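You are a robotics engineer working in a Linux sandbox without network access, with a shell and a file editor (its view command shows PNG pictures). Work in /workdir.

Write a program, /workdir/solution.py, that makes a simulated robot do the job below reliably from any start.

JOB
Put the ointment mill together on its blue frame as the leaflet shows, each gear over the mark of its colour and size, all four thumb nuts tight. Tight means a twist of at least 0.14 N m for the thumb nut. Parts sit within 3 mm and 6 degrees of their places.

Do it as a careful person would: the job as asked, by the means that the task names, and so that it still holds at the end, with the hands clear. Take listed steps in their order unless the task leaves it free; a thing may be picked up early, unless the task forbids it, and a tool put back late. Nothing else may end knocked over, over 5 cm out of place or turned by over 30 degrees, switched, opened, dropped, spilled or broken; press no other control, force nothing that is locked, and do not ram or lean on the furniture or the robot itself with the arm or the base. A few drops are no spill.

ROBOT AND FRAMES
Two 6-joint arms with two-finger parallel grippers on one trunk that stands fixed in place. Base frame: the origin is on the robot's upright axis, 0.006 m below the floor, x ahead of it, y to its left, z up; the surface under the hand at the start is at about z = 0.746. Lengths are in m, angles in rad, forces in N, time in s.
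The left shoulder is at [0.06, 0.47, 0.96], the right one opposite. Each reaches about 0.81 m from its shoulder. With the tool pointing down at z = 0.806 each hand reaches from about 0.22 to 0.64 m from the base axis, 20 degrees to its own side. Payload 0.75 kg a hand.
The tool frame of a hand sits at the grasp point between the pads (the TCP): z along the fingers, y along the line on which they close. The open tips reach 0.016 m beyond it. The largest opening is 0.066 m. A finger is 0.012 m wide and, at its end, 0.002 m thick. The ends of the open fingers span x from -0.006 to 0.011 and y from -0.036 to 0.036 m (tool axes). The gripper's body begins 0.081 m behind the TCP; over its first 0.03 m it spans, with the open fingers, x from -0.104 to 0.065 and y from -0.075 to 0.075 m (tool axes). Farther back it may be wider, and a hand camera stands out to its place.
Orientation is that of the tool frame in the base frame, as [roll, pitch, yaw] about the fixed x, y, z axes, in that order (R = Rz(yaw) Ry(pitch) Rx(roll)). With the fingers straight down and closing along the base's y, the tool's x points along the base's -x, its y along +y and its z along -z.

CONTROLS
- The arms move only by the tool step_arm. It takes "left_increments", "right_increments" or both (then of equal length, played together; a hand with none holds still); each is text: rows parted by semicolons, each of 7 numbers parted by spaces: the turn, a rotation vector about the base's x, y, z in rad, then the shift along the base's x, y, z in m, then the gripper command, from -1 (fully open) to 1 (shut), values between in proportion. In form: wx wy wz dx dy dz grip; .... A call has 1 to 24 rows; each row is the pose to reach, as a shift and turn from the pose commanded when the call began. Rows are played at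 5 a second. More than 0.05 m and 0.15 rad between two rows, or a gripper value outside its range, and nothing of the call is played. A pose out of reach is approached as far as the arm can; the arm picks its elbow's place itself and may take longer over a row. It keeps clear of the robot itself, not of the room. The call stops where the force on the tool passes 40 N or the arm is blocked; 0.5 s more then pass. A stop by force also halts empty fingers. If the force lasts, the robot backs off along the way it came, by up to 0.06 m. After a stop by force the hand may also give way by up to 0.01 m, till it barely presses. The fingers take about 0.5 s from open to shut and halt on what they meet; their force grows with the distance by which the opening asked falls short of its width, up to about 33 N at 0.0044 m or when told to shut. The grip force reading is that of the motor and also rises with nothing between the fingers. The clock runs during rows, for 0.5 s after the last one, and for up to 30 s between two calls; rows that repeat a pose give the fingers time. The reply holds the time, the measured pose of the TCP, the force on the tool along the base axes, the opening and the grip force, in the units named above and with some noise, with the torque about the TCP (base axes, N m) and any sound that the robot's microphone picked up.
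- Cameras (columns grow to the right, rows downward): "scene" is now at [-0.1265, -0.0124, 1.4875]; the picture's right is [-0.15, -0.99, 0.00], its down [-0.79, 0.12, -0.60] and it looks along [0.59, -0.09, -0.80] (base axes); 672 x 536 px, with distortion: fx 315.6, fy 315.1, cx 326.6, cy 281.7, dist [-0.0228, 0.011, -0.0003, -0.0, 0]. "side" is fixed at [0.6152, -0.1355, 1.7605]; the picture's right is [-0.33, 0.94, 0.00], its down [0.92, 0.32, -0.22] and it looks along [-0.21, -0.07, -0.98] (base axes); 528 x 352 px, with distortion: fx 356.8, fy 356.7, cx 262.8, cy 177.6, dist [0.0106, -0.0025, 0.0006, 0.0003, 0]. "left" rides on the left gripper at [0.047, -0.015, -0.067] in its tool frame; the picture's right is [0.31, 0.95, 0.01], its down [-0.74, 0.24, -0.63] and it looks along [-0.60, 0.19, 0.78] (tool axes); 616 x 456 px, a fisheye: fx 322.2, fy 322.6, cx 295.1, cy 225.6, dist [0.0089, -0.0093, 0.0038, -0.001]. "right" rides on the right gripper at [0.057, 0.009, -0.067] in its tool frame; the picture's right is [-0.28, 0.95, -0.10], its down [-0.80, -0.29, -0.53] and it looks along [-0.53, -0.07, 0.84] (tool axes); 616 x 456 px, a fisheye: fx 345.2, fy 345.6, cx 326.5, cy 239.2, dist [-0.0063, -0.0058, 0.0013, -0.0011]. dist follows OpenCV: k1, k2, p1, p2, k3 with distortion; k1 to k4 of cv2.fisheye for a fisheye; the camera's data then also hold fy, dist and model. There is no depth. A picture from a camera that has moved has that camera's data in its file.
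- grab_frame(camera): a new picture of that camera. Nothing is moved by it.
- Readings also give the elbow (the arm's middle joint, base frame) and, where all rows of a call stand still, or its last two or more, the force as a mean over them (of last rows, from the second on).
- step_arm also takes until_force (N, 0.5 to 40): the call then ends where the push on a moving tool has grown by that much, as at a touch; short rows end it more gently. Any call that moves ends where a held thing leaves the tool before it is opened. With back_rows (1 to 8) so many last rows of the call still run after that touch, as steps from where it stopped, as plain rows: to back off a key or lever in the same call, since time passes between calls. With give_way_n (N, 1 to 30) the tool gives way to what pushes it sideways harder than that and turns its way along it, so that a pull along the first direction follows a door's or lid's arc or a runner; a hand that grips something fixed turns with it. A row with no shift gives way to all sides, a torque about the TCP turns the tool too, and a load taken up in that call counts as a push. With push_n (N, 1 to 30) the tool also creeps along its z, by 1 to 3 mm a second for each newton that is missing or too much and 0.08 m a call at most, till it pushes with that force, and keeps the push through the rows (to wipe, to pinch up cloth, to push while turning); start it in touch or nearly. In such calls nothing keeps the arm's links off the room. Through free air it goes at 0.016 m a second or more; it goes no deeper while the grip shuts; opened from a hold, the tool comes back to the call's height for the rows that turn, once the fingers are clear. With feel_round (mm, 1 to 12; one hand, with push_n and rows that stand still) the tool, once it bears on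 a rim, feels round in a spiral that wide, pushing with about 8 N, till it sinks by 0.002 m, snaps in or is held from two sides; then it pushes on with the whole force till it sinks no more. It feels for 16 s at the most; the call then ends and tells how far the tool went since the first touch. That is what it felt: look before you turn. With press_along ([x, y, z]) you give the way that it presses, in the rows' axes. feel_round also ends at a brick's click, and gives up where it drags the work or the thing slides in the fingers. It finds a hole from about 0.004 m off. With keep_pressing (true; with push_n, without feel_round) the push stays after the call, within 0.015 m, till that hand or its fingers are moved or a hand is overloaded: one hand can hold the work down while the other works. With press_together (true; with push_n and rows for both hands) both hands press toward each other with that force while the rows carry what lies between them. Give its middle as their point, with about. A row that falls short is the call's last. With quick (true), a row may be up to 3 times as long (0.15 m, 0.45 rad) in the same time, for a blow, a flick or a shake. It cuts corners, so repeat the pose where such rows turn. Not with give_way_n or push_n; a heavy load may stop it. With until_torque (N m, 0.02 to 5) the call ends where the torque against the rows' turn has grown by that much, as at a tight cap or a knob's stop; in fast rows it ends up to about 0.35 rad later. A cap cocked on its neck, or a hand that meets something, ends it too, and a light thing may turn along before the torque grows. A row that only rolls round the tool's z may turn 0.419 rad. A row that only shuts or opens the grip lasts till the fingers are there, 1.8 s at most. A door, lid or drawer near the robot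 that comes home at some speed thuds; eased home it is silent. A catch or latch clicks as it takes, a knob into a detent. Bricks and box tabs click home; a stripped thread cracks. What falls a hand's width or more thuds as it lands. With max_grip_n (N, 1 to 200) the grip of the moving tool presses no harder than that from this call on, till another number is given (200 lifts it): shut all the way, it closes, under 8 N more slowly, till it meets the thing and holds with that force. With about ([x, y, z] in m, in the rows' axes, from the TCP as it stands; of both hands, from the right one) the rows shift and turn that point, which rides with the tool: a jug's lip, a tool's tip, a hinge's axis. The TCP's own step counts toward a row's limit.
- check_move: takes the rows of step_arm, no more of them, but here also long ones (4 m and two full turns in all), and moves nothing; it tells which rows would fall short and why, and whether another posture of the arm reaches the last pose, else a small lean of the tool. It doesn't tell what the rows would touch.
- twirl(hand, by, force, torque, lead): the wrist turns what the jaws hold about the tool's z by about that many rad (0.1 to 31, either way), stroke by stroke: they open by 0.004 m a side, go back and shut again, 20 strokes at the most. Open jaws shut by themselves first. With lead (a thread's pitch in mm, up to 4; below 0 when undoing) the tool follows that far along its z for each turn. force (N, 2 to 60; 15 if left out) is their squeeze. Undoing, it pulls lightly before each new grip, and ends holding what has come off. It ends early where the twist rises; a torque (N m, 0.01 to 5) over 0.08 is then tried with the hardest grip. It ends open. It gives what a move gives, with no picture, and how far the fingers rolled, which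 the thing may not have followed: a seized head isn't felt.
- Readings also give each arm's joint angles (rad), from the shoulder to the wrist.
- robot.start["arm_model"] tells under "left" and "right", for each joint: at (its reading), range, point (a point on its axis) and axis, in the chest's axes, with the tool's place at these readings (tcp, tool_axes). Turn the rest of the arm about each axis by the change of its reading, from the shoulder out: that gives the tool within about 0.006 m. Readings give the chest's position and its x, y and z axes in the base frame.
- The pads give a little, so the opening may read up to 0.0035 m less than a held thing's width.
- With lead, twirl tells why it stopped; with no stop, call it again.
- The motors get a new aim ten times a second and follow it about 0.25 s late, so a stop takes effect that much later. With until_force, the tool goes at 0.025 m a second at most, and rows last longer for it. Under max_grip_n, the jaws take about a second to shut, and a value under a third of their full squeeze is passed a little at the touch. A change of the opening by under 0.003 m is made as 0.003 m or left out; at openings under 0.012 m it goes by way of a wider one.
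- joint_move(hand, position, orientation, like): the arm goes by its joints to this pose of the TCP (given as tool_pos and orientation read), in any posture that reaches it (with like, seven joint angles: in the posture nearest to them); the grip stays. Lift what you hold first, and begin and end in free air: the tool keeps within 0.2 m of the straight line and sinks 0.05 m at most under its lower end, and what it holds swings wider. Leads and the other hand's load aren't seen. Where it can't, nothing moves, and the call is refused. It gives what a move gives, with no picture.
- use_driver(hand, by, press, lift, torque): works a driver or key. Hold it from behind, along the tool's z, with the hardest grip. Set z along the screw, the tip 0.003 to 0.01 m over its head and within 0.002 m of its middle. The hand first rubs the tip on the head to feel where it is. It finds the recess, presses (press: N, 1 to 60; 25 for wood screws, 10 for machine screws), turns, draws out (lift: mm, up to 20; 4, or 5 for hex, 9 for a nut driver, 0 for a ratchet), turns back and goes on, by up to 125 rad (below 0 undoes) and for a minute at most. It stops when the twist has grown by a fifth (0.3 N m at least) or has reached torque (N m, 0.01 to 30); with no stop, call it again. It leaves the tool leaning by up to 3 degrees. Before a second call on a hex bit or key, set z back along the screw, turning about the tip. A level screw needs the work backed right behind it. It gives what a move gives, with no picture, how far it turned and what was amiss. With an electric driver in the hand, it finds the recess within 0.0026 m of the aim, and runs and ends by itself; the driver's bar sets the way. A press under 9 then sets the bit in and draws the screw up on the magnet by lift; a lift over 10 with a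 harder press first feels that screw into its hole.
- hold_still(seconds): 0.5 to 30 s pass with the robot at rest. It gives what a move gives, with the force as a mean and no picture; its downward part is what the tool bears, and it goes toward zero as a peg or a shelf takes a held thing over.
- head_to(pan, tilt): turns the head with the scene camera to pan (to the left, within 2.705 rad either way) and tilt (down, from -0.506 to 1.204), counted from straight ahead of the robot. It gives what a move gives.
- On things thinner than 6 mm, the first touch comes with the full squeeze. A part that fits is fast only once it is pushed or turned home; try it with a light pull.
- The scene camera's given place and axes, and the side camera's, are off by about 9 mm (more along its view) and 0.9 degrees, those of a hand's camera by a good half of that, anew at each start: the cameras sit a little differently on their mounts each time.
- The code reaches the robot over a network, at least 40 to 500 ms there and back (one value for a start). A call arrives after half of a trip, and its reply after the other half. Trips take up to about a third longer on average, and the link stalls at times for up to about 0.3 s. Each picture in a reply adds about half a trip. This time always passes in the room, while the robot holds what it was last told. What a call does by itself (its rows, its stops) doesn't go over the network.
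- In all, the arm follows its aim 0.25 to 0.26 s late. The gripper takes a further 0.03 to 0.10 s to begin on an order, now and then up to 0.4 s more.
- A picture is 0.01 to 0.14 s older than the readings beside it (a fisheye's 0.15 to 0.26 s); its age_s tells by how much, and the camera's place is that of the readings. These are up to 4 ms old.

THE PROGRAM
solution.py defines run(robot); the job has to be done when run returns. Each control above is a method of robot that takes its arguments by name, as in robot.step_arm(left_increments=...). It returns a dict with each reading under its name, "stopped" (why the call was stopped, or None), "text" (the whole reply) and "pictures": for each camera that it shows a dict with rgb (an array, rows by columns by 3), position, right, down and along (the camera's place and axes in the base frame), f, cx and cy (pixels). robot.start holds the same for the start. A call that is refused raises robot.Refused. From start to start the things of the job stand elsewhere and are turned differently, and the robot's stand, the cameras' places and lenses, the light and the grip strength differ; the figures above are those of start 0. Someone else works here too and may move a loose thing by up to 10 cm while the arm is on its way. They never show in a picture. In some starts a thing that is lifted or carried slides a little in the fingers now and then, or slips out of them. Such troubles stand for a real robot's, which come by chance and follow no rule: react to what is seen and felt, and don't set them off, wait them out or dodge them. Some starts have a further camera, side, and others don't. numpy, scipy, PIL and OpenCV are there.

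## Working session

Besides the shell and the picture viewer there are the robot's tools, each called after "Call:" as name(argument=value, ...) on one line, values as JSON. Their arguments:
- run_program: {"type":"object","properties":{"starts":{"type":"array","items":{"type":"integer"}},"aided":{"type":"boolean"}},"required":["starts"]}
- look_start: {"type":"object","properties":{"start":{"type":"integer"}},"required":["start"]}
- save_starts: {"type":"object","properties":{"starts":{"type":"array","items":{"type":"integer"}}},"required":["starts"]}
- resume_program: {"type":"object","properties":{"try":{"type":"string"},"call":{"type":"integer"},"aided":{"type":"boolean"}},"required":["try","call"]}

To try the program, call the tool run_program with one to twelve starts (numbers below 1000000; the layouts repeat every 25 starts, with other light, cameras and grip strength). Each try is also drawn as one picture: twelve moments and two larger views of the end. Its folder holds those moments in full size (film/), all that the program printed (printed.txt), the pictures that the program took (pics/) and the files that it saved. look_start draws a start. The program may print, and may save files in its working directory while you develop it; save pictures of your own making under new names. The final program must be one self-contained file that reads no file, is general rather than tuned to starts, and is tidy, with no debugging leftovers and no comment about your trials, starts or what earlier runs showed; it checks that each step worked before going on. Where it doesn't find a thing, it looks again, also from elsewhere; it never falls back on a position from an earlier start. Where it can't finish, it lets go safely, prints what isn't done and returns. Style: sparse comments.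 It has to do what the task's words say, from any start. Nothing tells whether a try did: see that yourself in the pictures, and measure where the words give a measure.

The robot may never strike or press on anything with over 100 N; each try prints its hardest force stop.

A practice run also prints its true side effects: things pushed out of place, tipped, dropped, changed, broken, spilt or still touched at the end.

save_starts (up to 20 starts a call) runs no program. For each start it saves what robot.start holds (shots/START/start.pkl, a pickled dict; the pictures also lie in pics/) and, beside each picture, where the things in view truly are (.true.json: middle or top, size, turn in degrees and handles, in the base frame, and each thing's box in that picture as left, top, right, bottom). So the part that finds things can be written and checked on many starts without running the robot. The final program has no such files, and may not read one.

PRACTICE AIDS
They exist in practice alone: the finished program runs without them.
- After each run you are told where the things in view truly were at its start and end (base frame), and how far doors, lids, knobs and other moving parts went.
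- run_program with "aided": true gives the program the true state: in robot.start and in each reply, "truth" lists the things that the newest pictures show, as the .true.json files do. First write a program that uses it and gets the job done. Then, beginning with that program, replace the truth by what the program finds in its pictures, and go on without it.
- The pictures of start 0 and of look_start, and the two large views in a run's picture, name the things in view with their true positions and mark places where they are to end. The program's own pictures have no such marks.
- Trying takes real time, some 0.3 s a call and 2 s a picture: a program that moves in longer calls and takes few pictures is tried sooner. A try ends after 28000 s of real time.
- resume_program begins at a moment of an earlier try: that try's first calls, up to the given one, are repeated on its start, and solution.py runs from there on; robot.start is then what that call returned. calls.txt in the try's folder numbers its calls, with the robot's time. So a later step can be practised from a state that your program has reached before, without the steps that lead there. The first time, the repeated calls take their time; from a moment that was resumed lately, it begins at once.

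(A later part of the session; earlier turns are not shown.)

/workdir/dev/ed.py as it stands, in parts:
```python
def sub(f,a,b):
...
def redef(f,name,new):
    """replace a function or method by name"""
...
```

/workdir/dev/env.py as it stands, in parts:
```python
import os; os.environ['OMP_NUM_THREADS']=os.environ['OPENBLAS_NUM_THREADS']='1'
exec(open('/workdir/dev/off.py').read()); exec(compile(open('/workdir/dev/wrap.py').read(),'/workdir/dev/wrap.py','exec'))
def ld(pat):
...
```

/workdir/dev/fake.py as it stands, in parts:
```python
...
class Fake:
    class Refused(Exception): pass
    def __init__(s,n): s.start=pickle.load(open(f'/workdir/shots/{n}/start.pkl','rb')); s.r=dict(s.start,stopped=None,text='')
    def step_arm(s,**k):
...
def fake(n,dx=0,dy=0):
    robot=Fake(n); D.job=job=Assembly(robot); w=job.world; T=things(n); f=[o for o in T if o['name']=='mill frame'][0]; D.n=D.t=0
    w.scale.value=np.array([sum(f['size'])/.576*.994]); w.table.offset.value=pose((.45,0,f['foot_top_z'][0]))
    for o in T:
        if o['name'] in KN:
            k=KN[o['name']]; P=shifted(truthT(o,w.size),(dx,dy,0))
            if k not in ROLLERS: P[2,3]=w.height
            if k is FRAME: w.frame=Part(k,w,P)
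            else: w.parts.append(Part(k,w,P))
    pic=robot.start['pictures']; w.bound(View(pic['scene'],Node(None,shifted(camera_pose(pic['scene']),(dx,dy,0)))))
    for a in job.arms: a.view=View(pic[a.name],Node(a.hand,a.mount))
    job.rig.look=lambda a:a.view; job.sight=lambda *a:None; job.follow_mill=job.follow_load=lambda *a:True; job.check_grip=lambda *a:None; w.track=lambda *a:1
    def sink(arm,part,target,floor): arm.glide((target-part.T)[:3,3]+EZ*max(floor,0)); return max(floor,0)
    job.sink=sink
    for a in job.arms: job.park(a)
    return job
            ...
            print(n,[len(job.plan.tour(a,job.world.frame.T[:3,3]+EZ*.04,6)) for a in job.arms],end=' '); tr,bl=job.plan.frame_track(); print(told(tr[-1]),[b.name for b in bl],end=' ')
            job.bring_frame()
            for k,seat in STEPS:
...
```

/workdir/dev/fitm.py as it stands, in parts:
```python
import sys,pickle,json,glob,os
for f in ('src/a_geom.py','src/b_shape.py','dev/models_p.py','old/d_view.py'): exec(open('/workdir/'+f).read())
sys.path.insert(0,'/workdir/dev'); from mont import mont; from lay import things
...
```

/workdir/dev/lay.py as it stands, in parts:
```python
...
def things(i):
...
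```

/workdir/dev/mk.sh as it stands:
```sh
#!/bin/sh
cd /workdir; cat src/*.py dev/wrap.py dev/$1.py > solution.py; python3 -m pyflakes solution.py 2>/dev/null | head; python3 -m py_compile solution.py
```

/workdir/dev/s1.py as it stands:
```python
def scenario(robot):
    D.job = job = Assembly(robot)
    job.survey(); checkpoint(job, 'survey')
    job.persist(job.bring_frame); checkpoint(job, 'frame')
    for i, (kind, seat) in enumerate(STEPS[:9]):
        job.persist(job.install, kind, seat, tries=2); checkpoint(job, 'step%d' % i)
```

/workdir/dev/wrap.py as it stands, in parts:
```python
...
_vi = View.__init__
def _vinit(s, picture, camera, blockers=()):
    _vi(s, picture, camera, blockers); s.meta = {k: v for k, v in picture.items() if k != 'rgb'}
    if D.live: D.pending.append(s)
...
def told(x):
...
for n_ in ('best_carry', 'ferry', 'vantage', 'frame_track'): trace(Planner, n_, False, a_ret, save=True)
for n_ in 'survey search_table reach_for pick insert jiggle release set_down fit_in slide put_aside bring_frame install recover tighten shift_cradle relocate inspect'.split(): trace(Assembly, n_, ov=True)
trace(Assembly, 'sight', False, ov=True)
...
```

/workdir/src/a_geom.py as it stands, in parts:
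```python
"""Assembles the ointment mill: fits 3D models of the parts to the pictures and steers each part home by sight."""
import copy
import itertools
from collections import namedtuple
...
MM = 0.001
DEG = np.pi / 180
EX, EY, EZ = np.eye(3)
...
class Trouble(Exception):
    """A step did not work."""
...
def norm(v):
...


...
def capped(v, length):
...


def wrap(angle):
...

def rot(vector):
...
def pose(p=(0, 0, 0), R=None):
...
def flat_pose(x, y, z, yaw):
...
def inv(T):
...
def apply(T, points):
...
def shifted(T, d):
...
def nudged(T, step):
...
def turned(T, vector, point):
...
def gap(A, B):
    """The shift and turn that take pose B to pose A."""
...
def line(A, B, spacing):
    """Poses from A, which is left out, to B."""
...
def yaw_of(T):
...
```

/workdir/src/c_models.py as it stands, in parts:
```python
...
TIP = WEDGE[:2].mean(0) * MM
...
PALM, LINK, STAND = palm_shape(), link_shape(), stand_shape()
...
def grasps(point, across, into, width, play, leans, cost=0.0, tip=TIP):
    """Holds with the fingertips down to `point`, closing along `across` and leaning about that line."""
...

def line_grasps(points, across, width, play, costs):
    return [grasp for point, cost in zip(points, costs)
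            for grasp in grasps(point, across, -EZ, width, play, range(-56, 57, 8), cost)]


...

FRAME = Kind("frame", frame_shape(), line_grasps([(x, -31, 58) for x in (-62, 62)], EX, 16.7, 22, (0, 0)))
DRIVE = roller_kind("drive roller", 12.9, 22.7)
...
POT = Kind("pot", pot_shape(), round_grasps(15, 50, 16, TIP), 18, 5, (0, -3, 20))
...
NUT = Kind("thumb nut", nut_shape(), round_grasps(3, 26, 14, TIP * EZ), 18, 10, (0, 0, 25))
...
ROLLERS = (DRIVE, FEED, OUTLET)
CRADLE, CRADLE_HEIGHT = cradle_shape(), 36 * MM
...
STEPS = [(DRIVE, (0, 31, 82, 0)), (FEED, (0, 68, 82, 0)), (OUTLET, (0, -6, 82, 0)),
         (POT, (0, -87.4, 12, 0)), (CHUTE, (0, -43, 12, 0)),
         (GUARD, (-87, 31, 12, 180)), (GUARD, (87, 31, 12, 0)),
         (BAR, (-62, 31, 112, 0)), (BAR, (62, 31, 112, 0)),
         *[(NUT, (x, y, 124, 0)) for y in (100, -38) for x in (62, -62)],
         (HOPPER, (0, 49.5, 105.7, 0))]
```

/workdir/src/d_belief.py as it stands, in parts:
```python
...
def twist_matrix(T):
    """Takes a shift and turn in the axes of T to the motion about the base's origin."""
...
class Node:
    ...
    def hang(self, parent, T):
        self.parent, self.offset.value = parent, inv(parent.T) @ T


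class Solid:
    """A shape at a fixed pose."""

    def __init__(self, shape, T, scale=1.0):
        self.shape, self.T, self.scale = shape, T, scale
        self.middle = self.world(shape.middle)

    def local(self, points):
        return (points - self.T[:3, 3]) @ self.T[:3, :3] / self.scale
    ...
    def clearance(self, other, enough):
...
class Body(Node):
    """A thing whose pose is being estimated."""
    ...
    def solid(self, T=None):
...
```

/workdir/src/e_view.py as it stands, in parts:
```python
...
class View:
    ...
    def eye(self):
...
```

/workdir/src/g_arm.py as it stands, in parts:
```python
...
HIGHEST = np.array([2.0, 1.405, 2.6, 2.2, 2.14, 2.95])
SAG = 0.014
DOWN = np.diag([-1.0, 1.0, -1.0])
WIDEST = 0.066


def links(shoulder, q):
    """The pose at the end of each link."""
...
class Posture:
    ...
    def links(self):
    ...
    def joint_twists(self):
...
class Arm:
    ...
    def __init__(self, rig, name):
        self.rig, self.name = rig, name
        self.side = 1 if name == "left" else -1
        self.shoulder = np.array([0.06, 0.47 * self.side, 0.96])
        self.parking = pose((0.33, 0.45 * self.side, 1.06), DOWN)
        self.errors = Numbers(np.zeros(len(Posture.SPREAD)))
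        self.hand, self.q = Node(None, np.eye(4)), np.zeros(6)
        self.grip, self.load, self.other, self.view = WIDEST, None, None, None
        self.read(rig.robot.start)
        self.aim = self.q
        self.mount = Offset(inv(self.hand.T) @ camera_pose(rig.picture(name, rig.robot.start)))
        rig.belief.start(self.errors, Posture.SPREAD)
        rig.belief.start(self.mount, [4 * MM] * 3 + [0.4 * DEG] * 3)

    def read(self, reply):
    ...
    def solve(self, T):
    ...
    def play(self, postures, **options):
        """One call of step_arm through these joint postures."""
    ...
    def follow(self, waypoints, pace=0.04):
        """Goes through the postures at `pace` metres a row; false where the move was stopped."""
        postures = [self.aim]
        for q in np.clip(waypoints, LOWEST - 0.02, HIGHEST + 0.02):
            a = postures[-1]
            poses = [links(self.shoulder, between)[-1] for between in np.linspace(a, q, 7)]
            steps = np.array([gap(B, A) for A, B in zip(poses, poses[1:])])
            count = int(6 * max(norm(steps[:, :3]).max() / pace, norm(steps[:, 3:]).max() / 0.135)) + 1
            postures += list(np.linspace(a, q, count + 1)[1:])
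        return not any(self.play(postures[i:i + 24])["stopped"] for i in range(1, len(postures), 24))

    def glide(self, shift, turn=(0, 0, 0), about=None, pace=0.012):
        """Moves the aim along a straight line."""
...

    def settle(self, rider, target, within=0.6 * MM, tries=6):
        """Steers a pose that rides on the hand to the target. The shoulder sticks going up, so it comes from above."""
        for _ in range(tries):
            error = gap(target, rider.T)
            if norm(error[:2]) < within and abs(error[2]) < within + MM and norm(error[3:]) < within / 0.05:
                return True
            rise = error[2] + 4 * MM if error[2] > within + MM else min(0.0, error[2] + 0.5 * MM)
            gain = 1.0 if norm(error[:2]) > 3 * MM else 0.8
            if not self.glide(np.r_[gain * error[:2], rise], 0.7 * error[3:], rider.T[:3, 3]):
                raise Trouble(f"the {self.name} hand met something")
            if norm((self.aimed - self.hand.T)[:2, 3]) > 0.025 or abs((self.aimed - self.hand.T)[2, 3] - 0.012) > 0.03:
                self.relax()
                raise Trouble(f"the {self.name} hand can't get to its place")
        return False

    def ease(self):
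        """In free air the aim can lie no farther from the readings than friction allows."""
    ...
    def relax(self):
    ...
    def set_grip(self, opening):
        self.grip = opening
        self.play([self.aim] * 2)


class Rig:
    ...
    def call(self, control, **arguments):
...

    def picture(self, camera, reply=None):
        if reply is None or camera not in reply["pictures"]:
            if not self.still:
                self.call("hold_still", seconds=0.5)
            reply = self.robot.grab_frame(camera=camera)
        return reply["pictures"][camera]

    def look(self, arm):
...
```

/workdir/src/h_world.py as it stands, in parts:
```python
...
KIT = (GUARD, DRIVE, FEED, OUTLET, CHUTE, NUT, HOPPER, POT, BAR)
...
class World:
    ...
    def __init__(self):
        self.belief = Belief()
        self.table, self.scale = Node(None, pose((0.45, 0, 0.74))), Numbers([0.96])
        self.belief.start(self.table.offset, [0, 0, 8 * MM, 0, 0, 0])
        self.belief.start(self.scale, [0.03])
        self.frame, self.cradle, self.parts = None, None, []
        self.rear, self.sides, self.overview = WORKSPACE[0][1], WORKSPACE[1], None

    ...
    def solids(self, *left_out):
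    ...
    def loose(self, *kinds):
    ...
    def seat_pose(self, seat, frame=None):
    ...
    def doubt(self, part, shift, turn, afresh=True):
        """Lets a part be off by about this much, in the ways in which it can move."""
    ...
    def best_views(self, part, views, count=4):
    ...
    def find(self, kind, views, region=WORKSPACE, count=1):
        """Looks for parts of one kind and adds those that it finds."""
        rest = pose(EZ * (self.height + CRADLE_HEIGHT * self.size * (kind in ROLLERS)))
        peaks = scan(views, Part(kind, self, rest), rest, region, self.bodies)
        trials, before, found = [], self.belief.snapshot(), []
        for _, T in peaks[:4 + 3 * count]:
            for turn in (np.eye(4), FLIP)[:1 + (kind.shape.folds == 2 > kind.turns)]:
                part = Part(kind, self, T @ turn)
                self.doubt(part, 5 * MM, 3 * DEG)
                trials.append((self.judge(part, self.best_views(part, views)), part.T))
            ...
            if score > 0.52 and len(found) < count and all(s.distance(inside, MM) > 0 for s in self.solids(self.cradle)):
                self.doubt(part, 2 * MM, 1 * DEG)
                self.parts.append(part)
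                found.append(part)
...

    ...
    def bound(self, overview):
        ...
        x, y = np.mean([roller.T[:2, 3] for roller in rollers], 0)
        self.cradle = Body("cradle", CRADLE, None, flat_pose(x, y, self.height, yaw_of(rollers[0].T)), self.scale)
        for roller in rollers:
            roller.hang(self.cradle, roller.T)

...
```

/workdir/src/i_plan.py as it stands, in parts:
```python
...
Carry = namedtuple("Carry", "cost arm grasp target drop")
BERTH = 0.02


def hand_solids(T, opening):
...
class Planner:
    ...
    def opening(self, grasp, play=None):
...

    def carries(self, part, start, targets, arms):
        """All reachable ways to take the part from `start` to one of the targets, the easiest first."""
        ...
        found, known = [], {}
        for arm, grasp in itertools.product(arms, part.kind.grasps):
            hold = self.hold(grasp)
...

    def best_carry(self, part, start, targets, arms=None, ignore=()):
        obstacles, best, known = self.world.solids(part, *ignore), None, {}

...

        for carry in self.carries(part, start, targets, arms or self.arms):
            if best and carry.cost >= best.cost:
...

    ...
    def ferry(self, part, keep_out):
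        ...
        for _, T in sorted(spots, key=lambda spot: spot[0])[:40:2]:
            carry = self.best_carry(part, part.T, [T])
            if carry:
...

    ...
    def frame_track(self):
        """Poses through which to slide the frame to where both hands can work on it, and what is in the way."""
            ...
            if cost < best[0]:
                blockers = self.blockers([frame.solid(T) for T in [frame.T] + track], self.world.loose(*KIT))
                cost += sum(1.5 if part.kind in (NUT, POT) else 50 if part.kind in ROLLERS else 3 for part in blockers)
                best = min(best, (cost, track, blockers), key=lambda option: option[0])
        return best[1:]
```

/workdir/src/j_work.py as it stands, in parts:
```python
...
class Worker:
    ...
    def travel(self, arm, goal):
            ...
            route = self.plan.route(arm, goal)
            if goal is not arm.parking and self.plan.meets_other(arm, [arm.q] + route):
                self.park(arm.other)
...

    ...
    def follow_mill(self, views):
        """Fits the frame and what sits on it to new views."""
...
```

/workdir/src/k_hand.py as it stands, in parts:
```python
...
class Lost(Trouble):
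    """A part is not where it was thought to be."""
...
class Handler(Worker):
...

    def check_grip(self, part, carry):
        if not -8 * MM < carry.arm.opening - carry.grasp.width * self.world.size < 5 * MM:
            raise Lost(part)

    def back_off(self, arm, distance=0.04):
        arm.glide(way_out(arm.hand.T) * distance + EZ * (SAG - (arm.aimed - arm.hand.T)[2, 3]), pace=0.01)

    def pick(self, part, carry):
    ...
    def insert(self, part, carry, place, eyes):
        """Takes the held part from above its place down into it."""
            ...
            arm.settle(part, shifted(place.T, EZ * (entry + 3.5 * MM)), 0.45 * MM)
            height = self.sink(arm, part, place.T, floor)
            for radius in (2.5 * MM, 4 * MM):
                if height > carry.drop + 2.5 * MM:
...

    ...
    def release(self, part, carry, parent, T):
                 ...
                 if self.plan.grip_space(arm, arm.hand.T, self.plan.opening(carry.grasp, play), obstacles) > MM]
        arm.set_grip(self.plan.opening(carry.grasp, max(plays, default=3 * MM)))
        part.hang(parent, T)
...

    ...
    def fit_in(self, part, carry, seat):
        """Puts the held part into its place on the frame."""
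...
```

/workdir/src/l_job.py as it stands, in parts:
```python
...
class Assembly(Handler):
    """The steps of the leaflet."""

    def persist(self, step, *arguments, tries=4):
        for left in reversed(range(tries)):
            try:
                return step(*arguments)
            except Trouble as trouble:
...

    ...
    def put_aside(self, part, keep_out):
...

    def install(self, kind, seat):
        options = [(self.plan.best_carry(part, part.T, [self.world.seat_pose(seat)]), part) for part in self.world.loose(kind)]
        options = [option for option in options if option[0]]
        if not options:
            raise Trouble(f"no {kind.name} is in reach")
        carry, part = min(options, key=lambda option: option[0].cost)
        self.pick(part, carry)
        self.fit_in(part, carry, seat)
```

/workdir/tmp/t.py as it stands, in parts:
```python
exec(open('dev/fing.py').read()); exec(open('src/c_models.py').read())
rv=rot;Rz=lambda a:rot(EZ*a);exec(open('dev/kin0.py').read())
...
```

```bash
cd /workdir && cat > tmp/e.py <<'EOF'
exec(open('/workdir/dev/ed.py').read())
# ---- arm
redef('g_arm.py','play','''
    def rows(self, postures):
        """The text for step_arm that leads through these joint postures."""
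        start, grip = links(self.shoulder, self.aim)[-1], 1 - 2 * self.grip / WIDEST
        rows = [np.r_[np.roll(gap(links(self.shoulder, q)[-1], start), 3), grip] for q in postures]
        return ";".join(" ".join(f"{x:.5f}" for x in row) for row in rows)
''')
sub('g_arm.py','''        return not any(self.play(postures[i:i + 24])["stopped"] for i in range(1, len(postures), 24))''',
'''        return all(self.rig.play({self: postures[i:i + 24]}) for i in range(1, len(postures), 24))''')
redef('g_arm.py','glide','''
    def way(self, shift, turn=(0, 0, 0), about=None, pace=0.012):
        """Postures that move the aim along a straight line."""
        start = self.aimed
        end = shifted(turned(start, turn, start[:3, 3] if about is None else about), shift)
        return [self.solve(T) for T in line(start, end, pace)]

    def steer(self, step, about):
        """A small move. The shoulder has much play, so it either stands still or ends going down."""
        way = self.way(step[:3], step[3:], about)
        if way[-1][1] < self.aim[1]:
            slopes = np.linalg.solve(twist_matrix(pose(about)), self.hand.parent.joint_twists())
            slopes, wanted = CARE[:, None] * slopes * (HOP == 0), CARE * step
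            change = np.linalg.solve(slopes.T @ slopes + 2e-5 * np.eye(6), slopes.T @ wanted)
            hop = [q + HOP for q in [self.aim] + way + way[-1:]] + way[-1:]
            way = [self.aim + change] if norm(slopes @ change - wanted) < 0.9 * MM else hop
        shoulder, free = self.q[1], self.follow(way)
        if self.q[1] > shoulder + 0.006:
            self.idle += 0.5 * np.clip(self.pressure, -2, 2)
        return free

    @property
    def pressure(self):
        """How much harder the hand bears down than when it sinks through free air."""
        return self.force[2] - self.idle
''')
redef('g_arm.py','settle','''
    def settle(self, rider, target, within=0.6 * MM, tries=6):
        """Steers a pose that rides on the hand to the target."""
        for _ in range(tries):
            error = gap(target, rider.T)
            if (norm(error[:2]) < within and abs(error[2]) < within + 1.3 * MM
                    and norm(error[3:5]) < within / 0.06 + 0.01 and abs(error[5]) < within / 0.06):
                return True
            gain = 1.0 if norm(error[:2]) > 3 * MM else 0.8
            rise = error[2] + np.clip(-0.3 * error[2], 0, 1.2 * MM)
            if not self.steer(np.r_[gain * error[:2], rise, 0.7 * error[3:]], rider.T[:3, 3]) or self.pressure > 12:
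                raise Trouble(f"the {self.name} hand met something")
            if norm((self.aimed - self.hand.T)[:3, 3]) > 0.03:
                raise Trouble(f"the {self.name} hand can't get to its place")
        return False
''')
sub('g_arm.py','''        self.play([self.aim] * 2)''','''        self.rig.play({self: [self.aim] * 2})''')
sub('g_arm.py','''WIDEST = 0.066
''','''WIDEST = 0.066
HOP = np.array([0, -0.036, 0, 0, 0, 0])
CARE = np.array([1, 1, 0.5, 0.04, 0.04, 0.06])
''')
sub('g_arm.py','''self.grip, self.load, self.other, self.view = WIDEST, None, None, None''','''self.grip, self.idle, self.load, self.other, self.view = WIDEST, 4.0, None, None, None''')
sub('g_arm.py','''    def picture(self, camera, reply=None):''','''    def play(self, moves):
        """One call of step_arm through some postures for each arm; false where it was stopped."""
        stopped = self.call("step_arm", **{f"{arm.name}_increments": arm.rows(way) for arm, way in moves.items()})["stopped"]
        for arm, way in moves.items():
            arm.aim = arm.q if stopped else way[-1]
        return not stopped

    def picture(self, camera, reply=None):''')
# ---- models
sub('c_models.py','''def line_grasps(''','''def stud_grasps():
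    """Holds on the two front studs that leave room for the other hand."""
    for side, yaw in itertools.product((-1, 1), range(0, 180, 15)):
        across = rot(EZ * yaw * DEG) @ EY
        for grasp in grasps((62 * side, -38, 108), across, -EZ, 5.8, 26, range(-56, 57, 8), abs(across[0]), TIP * 0.4):
            if (side * (PALM.corners @ grasp.R[0] + grasp.point[0] - grasp.back[0])).min() > 0.028:
                yield grasp


def line_grasps(''')
sub('c_models.py','''line_grasps([(x, -31, 58) for x in (-62, 62)], EX, 16.7, 22, (0, 0)))''','''stud_grasps())''')
EOF
python3 tmp/e.py; grep -n "glide\|\.play(" src/*.py; cat tmp/a.txt | tail -3; python3 - <<'EOF'
import sys; sys.path.insert(0,'/workdir/dev')
from lay import things
for i in range(25):
    T=things(i); print(i,[(o['name'][:6],round(o['centre'][0],3),round(o['centre'][1],3),round(o['yaw'])) for o in sorted(T,key=lambda o:o['name']) if 'roller' in o['name'] or 'frame' in o['name']])
EOF
```

```text
src/g_arm.py:154:        return all(self.rig.play({self: postures[i:i + 24]}) for i in range(1, len(postures), 24))
src/g_arm.py:209:        self.rig.play({self: [self.aim] * 2})
src/k_hand.py:50:        arm.glide(way_out(arm.hand.T) * distance + EZ * (SAG - (arm.aimed - arm.hand.T)[2, 3]), pace=0.01)
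src/k_hand.py:59:        arm.glide(EZ * (0.03 + SAG), pace=0.008)
src/k_hand.py:84:            if not arm.glide(np.r_[shift, -3.5 * MM], turn, part.T[:3, 3]):
src/k_hand.py:110:            arm.glide(EZ * (entry - height + 0.016 + SAG), pace=0.006)
src/k_hand.py:172:            arm.glide(np.r_[shift, height - arm.aimed[2, 3]], EZ * turn, pace=6 * MM)
20 [6, 6] [310. -50. 740.]@-90 ['hopper', 'pot'] [] sim 498 cpu 29
21 [6, 6] [310. -30. 740.]@-90 ['chute', 'pot'] [] sim 486 cpu 30
22 [6, 6] [310. -70. 747.]@-90 [] [] sim 435 cpu 25
0 [('drive ', 0.61, 0.077, -94), ('feed r', 0.492, 0.092, -94), ('mill f', 0.499, -0.168, -109), ('outlet', 0.55, 0.073, -94), ('roller', 0.55, 0.08, -94)]
1 [('drive ', 0.674, 0.094, -102), ('feed r', 0.563, 0.125, -102), ('mill f', 0.504, -0.147, -98), ('outlet', 0.617, 0.099, -102)]
2 [('drive ', 0.692, 0.149, 91), ('feed r', 0.576, 0.154, -89), ('mill f', 0.608, -0.069, -88), ('outlet', 0.634, 0.141, -90)]
3 [('drive ', 0.693, 0.117, -80), ('feed r', 0.575, 0.104, -80), ('mill f', 0.58, -0.146, -97), ('outlet', 0.636, 0.1, -80)]
4 [('drive ', 0.667, 0.185, -100), ('feed r', 0.547, 0.214, -100), ('mill f', 0.524, -0.017, -93), ('outlet', 0.605, 0.188, -100), ('roller', 0.607, 0.196, -100)]
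5 [('drive ', 0.626, 0.208, -93), ('feed r', 0.511, 0.22, -93), ('mill f', 0.517, -0.033, -86), ('outlet', 0.568, 0.204, -93)]
6 [('drive ', 0.662, 0.08, -91), ('feed r', 0.547, 0.09, -91), ('mill f', 0.56, -0.125, -90), ('outlet', 0.604, 0.075, -91), ('roller', 0.604, 0.082, -91)]
7 [('drive ', 0.652, 0.138, -81), ('feed r', 0.533, 0.125, -81), ('mill f', 0.518, -0.072, -94), ('outlet', 0.594, 0.121, -81), ('roller', 0.593, 0.128, -81)]
8 [('drive ', 0.649, 0.214, -92), ('feed r', 0.525, 0.225, -92), ('mill f', 0.483, -0.031, -98), ('outlet', 0.587, 0.208, -92)]
9 [('drive ', 0.595, 0.073, -99), ('feed r', 0.481, 0.098, -99), ('mill f', 0.51, -0.201, -103), ('outlet', 0.536, 0.075, -99), ('roller', 0.537, 0.082, -99)]
10 [('drive ', 0.578, 0.07, -106), ('feed r', 0.468, 0.11, -106), ('mill f', 0.494, -0.155, -102), ('outlet', 0.52, 0.08, -106), ('roller', 0.522, 0.087, -106)]
11 [('drive ', 0.669, 0.134, -98), ('feed r', 0.548, 0.157, -98), ('mill f', 0.498, -0.108, -94), ('outlet', 0.607, 0.135, -98)]
12 [('drive ', 0.628, 0.102, -81), ('feed r', 0.51, 0.091, -81), ('mill f', 0.469, -0.146, -100), ('outlet', 0.571, 0.086, -81), ('roller', 0.57, 0.093, -81)]
13 [('drive ', 0.652, 0.131, -106), ('feed r', 0.541, 0.17, -105), ('mill f', 0.512, -0.063, -87), ('outlet', 0.594, 0.14, -106)]
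14 [('drive ', 0.621, 0.218, -86), ('feed r', 0.497, 0.217, -86), ('mill f', 0.516, -0.033, -108), ('outlet', 0.56, 0.207, -86)]
15 [('drive ', 0.617, 0.134, -83), ('feed r', 0.496, 0.126, -83), ('mill f', 0.533, -0.119, -88), ('outlet', 0.558, 0.119, -83), ('roller', 0.557, 0.127, -83)]
16 [('drive ', 0.673, 0.057, -115), ('feed r', 0.567, 0.113, -115), ('mill f', 0.503, -0.112, -101), ('outlet', 0.616, 0.075, -115)]
17 [('drive ', 0.623, 0.148, -105), ('feed r', 0.506, 0.186, -104), ('mill f', 0.507, -0.092, -100), ('outlet', 0.562, 0.156, -104)]
18 [('drive ', 0.629, 0.16, -103), ('feed r', 0.515, 0.193, -103), ('mill f', 0.506, -0.061, -84), ('outlet', 0.569, 0.166, -103), ('roller', 0.571, 0.173, -103)]
19 [('drive ', 0.641, 0.099, -101), ('feed r', 0.522, 0.13, -101), ('mill f', 0.491, -0.111, -87), ('outlet', 0.579, 0.104, -101), ('roller', 0.581, 0.111, -101)]
20 [('drive ', 0.661, 0.157, -82), ('feed r', 0.543, 0.147, -82), ('mill f', 0.524, -0.063, -86), ('outlet', 0.603, 0.141, -82)]
21 [('drive ', 0.609, 0.159, -97), ('feed r', 0.494, 0.179, -97), ('mill f', 0.488, -0.035, -96), ('outlet', 0.55, 0.158, -97), ('roller', 0.551, 0.165, -97)]
22 [('drive ', 0.65, 0.142, -101), ('feed r', 0.537, 0.171, -101), ('mill f', 0.471, -0.08, -90), ('outlet', 0.591, 0.146, -101), ('roller', 0.593, 0.153, -101)]
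23 [('drive ', 0.655, 0.234, -96), ('feed r', 0.54, 0.252, -95), ('mill f', 0.528, 0.018, -97), ('outlet', 0.597, 0.233, -95)]
24 [('drive ', 0.687, 0.115, -94), ('feed r', 0.569, 0.13, -94), ('mill f', 0.52, -0.096, -95), ('outlet', 0.628, 0.112, -94), ('roller', 0.628, 0.119, -94)]
```

```bash
cd /workdir && cat > tmp/e.py <<'EOF'
exec(open('/workdir/dev/ed.py').read())
sub('a_geom.py','import copy\n','import contextlib\nimport copy\n')
sub('g_arm.py','''    def steer(self''','''    def glide(self, shift, pace=0.01):
        return self.follow(self.way(shift, pace=pace))

    def steer(self''')
sub('d_belief.py','''        self.parent, self.offset.value = parent, inv(parent.T) @ T
''','''        self.parent, self.offset.value = parent, inv(parent.T) @ T

    @contextlib.contextmanager
    def supposed(self, T):
        kept = self.offset.value
        self.hang(self.parent, T)
        try:
            yield
        finally:
            self.offset.value = kept
''')
sub('h_world.py','''        self.cradle = Body("cradle", CRADLE, None, flat_pose(x, y, self.height, yaw_of(rollers[0].T)), self.scale)
''','''        self.cradle_home = flat_pose(x, y, self.height, yaw_of(rollers[0].T))
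        self.cradle = Body("cradle", CRADLE, self.table, inv(self.table.T) @ self.cradle_home, self.scale)
''')
sub('h_world.py','self.frame, self.cradle, self.parts = None, None, []','self.frame, self.cradle, self.cradle_home, self.parts = None, None, None, []')
sub('h_world.py','''                self.doubt(part, 2 * MM, 1 * DEG)
                self.parts.append(part)''','''                self.doubt(part, 4 * MM, 2 * DEG)
                self.track(part, self.best_views(part, views), score)
                self.doubt(part, 2 * MM, 1 * DEG)
                self.parts.append(part)''')
# ---- planner
sub('i_plan.py','BERTH = 0.02\n','BERTH = 0.02\nEASY_REACH = 0.655\n')
sub('i_plan.py','''    def carries(self, part, start, targets, arms):''','''    def carries(self, part, start, targets, arms, holds):''')
sub('i_plan.py','''itertools.product(arms, part.kind.grasps):''','''itertools.product(arms, holds):''')
sub('i_plan.py','''    def best_carry(self, part, start, targets, arms=None, ignore=()):
        obstacles, best, known = self.world.solids(part, *ignore), None, {}''','''    def best_carry(self, part, targets, arms=None, holds=None):
        start, obstacles, best, known = part.T, self.world.solids(part), None, {}''')
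sub('i_plan.py','self.carries(part, start, targets, arms or self.arms):','self.carries(part, start, targets, arms or self.arms, holds or part.kind.grasps):')
sub('i_plan.py','self.best_carry(part, part.T, [T])','self.best_carry(part, [T])')
redef('i_plan.py','blockers','''
    def blockers(self, body, track):
        """What is in the way of a body that slides along a track, and the cost of clearing it."""
        start, swept = body.solid(), [body.solid(T) for T in track]
        found = [other for other in self.world.bodies if body not in (other, other.parent)
                 and clearance([other.solid()], swept, 0.02) < min(0.02, other.solid().clearance(start, 0.025) - 3 * MM)]
        movable = [part for part in found if part in self.world.loose(*KIT) and part.kind not in ROLLERS]
        return movable, sum(1.5 if part.kind in (NUT, POT) else 3 for part in movable) + 30 * (len(found) - len(movable))
''')
sub('i_plan.py','''                blockers = self.blockers([frame.solid(T) for T in [frame.T] + track], self.world.loose(*KIT))
                cost += sum(1.5 if part.kind in (NUT, POT) else 50 if part.kind in ROLLERS else 3 for part in blockers)
                best = min(best, (cost, track, blockers), key=lambda option: option[0])
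        return best[1:]
''','''                blockers, effort = self.blockers(frame, track)
                best = min(best, (cost + effort, track, blockers), key=lambda option: option[0])
        return best[1:]

    def stud_holds(self, track):
        holds = [[grasp for grasp in FRAME.grasps if grasp.point[0] * arm.side < 0] for arm in self.arms]
        return [self.best_carry(self.world.frame, track[-1:], [arm], own) for arm, own in zip(self.arms, holds)]

    def roller_reach(self, cradle):
        """How far the farthest roller is from a shoulder with the cradle at this pose."""
        with self.world.cradle.supposed(cradle):
            return max(min(norm(roller.T[:2, 3] - arm.shoulder[:2]) for arm in self.arms)
                       for roller in self.world.loose(*ROLLERS))

    def cradle_track(self):
        """Poses through which to draw the cradle till all its rollers are in easy reach, and what is in the way."""
        cradle, options = self.world.cradle, []
        for aside in np.array([0.03, 0.015, 0]) * np.sign(cradle.T[1, 3]):
            spots = [shifted(cradle.T, (-nearer, aside, 0)) for nearer in np.arange(0.01, 0.2, 0.005)]
            spot = next((T for T in spots if self.roller_reach(T) < EASY_REACH), spots[-1])
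            track = line(cradle.T, spot, 0.025)
            options.append((track, *self.blockers(cradle, track)))
        return min(options, key=lambda option: option[2])[:2]
''')
# ---- handler
redef('k_hand.py','check_grip','''
    def check_grip(self, part, carry):
        width = carry.grasp.width * self.world.size
        if not max(width - 8 * MM, 0.25 * width) < carry.arm.opening < width + 5 * MM:
            raise Lost(part)
''')
sub('k_hand.py','(arm.aimed - arm.hand.T)[2, 3]), pace=0.01)','(arm.aimed - arm.hand.T)[2, 3]))')
redef('k_hand.py','sink','''
    def sink(self, arm, part, target, floor, entry=0.0):
        """Lowers the part, kept over the target, till it is down to `floor` or rests; gives the height left."""
        lead = gap(arm.aimed, arm.hand.T)
        for _ in range(30):
            error, wound = gap(target, part.T), gap(arm.aimed, arm.hand.T) - lead
            height = -error[2]
            if height < floor or arm.pressure > 4.5 or wound[2] < -0.022:
                break
            shift = capped(wound[:2] + 0.6 * error[:2], 3.5 * MM) - wound[:2]
            turn = capped(wound[3:] + 0.4 * error[3:], 0.03) - wound[3:]
            clear = height - (entry if height > entry - 2 * MM else max(floor, 0))
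            if not arm.follow(arm.way(np.r_[shift, -np.clip(0.5 * clear, 2 * MM, 5 * MM)], turn, part.T[:3, 3])):
                break
        return part.T[2, 3] - target[2, 3]
''')
sub('k_hand.py','''            height = self.sink(arm, part, place.T, floor)
            for radius''','''            height = self.sink(arm, part, place.T, floor, entry)
            for radius''')
sub('k_hand.py','''                        height = self.sink(arm, part, place.T, floor)''','''                        height = self.sink(arm, part, place.T, floor, entry)''')
sub('k_hand.py','''        arm.set_grip(self.plan.opening(carry.grasp, max(plays''','''        if arm.pressure > 4:
            arm.glide(EZ * (arm.pressure - 1) / STIFFNESS)
        arm.set_grip(self.plan.opening(carry.grasp, max(plays''')
sub('g_arm.py','SAG = 0.014\n','SAG, STIFFNESS = 0.014, 2500\n')
redef('k_hand.py','slide','''
    def slide(self, body, handle, carries, track):
        """Slides a body over the table by one or two holds on `handle`."""
        def marks():
            return np.vstack([apply(arm.hand.T, (0.02 * EY, -0.02 * EY)) for arm in arms]) * (1, 1, 0)

        arms = [carry.arm for carry in carries]
        for carry in carries:
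            self.grip(handle, carry)
        start, first = body.T, marks()
        for T in track + track[-1:] * 6:
            error = gap(T, body.T)
            if T is track[-1] and norm(error[:2]) < 5 * MM and abs(error[5]) < 10 * DEG / len(arms) ** 2:
                break
            step, moves = error * (1, 1, 0, 0, 0, 1) / max(1, norm(error[:2]) / 0.03, abs(error[5]) / 0.12), {}
            for arm in arms:
                own = gap(nudged(body.T, step) @ inv(body.T) @ arm.hand.T, arm.hand.T)
                rising = arm.solve(nudged(arm.hand.T, own))[1] < arm.q[1]
                aim = shifted(arm.aimed, EZ * ((arm.hand.T - arm.aimed)[2, 3] + (4 * MM if rising else -5 * MM)))
                moves[arm] = [arm.solve(nudged(aim, own * share)) for share in np.linspace(0.2, 1, 5)]
            self.rig.play(moves)
            before, now = first - first.mean(0), marks() - marks().mean(0)
            angle = np.arctan2(np.cross(before, now)[:, 2].sum(), (before * now).sum())
            body.hang(body.parent, shifted(turned(start, EZ * angle, first.mean(0)), marks().mean(0) - first.mean(0)))
            for carry in carries:
                self.check_grip(handle, carry)
        for carry in carries:
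            carry.arm.relax()
        for carry in carries:
            carry.arm.set_grip(self.plan.opening(carry.grasp))
            self.back_off(carry.arm)
''')
# ---- job
redef('l_job.py','bring_frame','''
    def clear_way(self, body, track, blockers):
        keep_out = [self.world.cradle.solid(self.world.cradle_home), self.world.frame.solid(self.work_place)]
        for part in blockers:
            self.put_aside(part, keep_out + [body.solid(T) for T in track])

    def shift_cradle(self, track):
        """Slides the cradle by one of the rollers that lie in it."""
        cradle = self.world.cradle
        carry, roller = self.easiest([part for part in self.world.parts if part.parent is cradle],
                                     lambda part: track[-1] @ part.offset.value)
        self.slide(cradle, roller, [carry], track)

    def bring_rollers(self):
        """Draws the cradle nearer if a roller lies out of reach."""
        world = self.world
        self.work_place = self.plan.frame_track()[0][-1]
        with world.frame.supposed(self.work_place):
            carries = [self.plan.best_carry(part, [world.seat_pose(seat)])
                       for kind, seat in STEPS[:3] for part in world.loose(kind)]
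        if not all(carries) and self.plan.roller_reach(world.cradle.T) > EASY_REACH + 0.01:
            track, blockers = self.plan.cradle_track()
            self.clear_way(world.cradle, track, blockers)
            self.shift_cradle(track)

    def return_cradle(self):
        cradle, home = self.world.cradle, self.world.cradle_home
        if norm(gap(home, cradle.T)[:2]) > 0.03:
            far = self.plan.roller_reach(home) > EASY_REACH
            self.shift_cradle(line(cradle.T, shifted(home, capped(gap(cradle.T, home)[:3], 0.02 * far)), 0.025))

    def bring_frame(self):
        """Slides the frame into easy reach, after clearing its way."""
        frame = self.world.frame
        track, blockers = self.plan.frame_track()
        self.work_place = track[-1]
        self.clear_way(frame, track, blockers)
        carries = self.plan.stud_holds(track)
        if not all(carries):
            raise Trouble("the frame is out of reach")
        self.slide(frame, frame, carries, track)
        self.world.doubt(frame, 5 * MM, 3 * DEG)
        if not self.follow_mill([self.rig.look(arm) for arm in self.arms]):
            raise Lost(frame)

    def easiest(self, parts, target_of):
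        options = [(self.plan.best_carry(part, [target_of(part)]), part) for part in parts]
        options = [option for option in options if option[0]]
        if not options:
            raise Trouble(f"the {parts[0].name} is out of reach")
        return min(options, key=lambda option: option[0].cost)
''')
redef('l_job.py','install','''
    def install(self, kind, seat):
        if kind in ROLLERS and [part.parent for part in self.world.loose(*ROLLERS)] == [self.world.cradle]:
            self.return_cradle()
        carry, part = self.easiest(self.world.loose(kind), lambda part: self.world.seat_pose(seat))
        self.pick(part, carry)
        self.fit_in(part, carry, seat)
''')
sub('l_job.py','''    """The steps of the leaflet."""
''','''    """The steps of the leaflet."""

    def __init__(self, robot):
        super().__init__(robot)
        self.work_place = None
''')
sub('j_work.py','if goal is not arm.parking and self.plan.meets_other','if goal is not arm.parking and arm.other.grip and self.plan.meets_other')
sub('/workdir/dev/s1.py','    job.persist(job.bring_frame)','    job.persist(job.bring_rollers, tries=1); job.persist(job.bring_frame, tries=1)')
sub('/workdir/dev/fake.py','            job.bring_frame()','            job.bring_rollers(); job.bring_frame(); print(told(job.world.frame.T),gap(job.world.cradle.T,job.world.cradle_home)[:2]*1e3,end=" ")')
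sub('/workdir/dev/fake.py','def sink(arm,part,target,floor)','def sink(arm,part,target,floor,e=0)')
sub('/workdir/dev/fake.py',"s.r=dict(s.start,stopped=None,text='')","s.r=dict(s.start,stopped=None,text='',left_wrist_force=[0,0,0],right_wrist_force=[0,0,0])")
sub('/workdir/dev/wrap.py',"put_aside bring_frame","put_aside bring_rollers return_cradle bring_frame")
EOF
python3 tmp/e.py; dev/mk.sh s1; (timeout 550 python3 dev/fake.py "[16,2,3,24,0,9,10,12]" > tmp/a.txt 2>&1 &  timeout 550 python3 dev/fake.py "[1,6,11,13,23,14,17,19]" > tmp/b.txt 2>&1; wait); cat tmp/a.txt tmp/b.txt
```

```text
16 [6, 6] [310. -90. 740.]@-90 [] [310. -90. 740.]@-90 [-85.  30.] [] sim 558 cpu 27
2 [6, 6] [310. -30. 733.]@-90 ['chute'] [310. -30. 733.]@-90 [-50.  30.] ['the drive roller is out of reach'] sim 533 cpu 30
3 [6, 6] [310. -30. 735.]@-90 ['pot'] [310. -50. 735.]@-90 [-65.  30.] [] sim 538 cpu 27
24 [6, 6] [310. -50. 730.]@-90 ['chute', 'pot'] [310. -50. 730.]@-90 [-60.  30.] [] sim 537 cpu 31
0 [6, 6] [ 310. -130.  746.]@-90 ['pot'] [ 310. -130.  746.]@-90 [0. 0.] [] sim 488 cpu 30
9 [6, 6] [310. -70. 740.]@-90 ['pot', 'thumb nut', 'thumb nut', 'thumb nut'] [310. -70. 740.]@-90 [0. 0.] [] sim 548 cpu 34
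10 [6, 6] [310. -90. 748.]@-90 ['pot', 'thumb nut', 'thumb nut'] [310. -90. 748.]@-90 [0. 0.] [] sim 526 cpu 30
12 [6, 6] [310. -90. 749.]@-90 ['pot'] [310. -90. 749.]@-90 [0. 0.] [] sim 481 cpu 27
1 [6, 6] [310. -70. 737.]@-90 ['pot', 'thumb nut'] [310. -70. 737.]@-90 [-60.  30.] [] sim 542 cpu 29
6 [6, 6] [310. -70. 740.]@-90 ['chute', 'pot'] [310. -90. 740.]@-90 [-65.  15.] [] sim 538 cpu 31
11 [6, 6] [310. -30. 730.]@-90 ['pot'] [310. -30. 730.]@-90 [-30.  30.] [] sim 541 cpu 29
13 [6, 6] [310. -70. 743.]@-90 [] [310. -70. 743.]@-90 [-15.  30.] [] sim 501 cpu 27
23 [6, 6] [310.  10. 732.]@-90 ['pot'] [310.  10. 732.]@-90 [0. 0.] [] sim 504 cpu 30
14 [6, 6] [310. -10. 743.]@-90 ['pot'] [310. -10. 743.]@-90 [0. 0.] [] sim 505 cpu 31
17 [6, 6] [310. -50. 740.]@-90 ['pot'] [310. -50. 740.]@-90 [0. 0.] [] sim 504 cpu 28
19 [6, 6] [310. -90. 737.]@-90 ['pot'] [310. -70. 737.]@-90 [-25.  30.] [] sim 543 cpu 30
```

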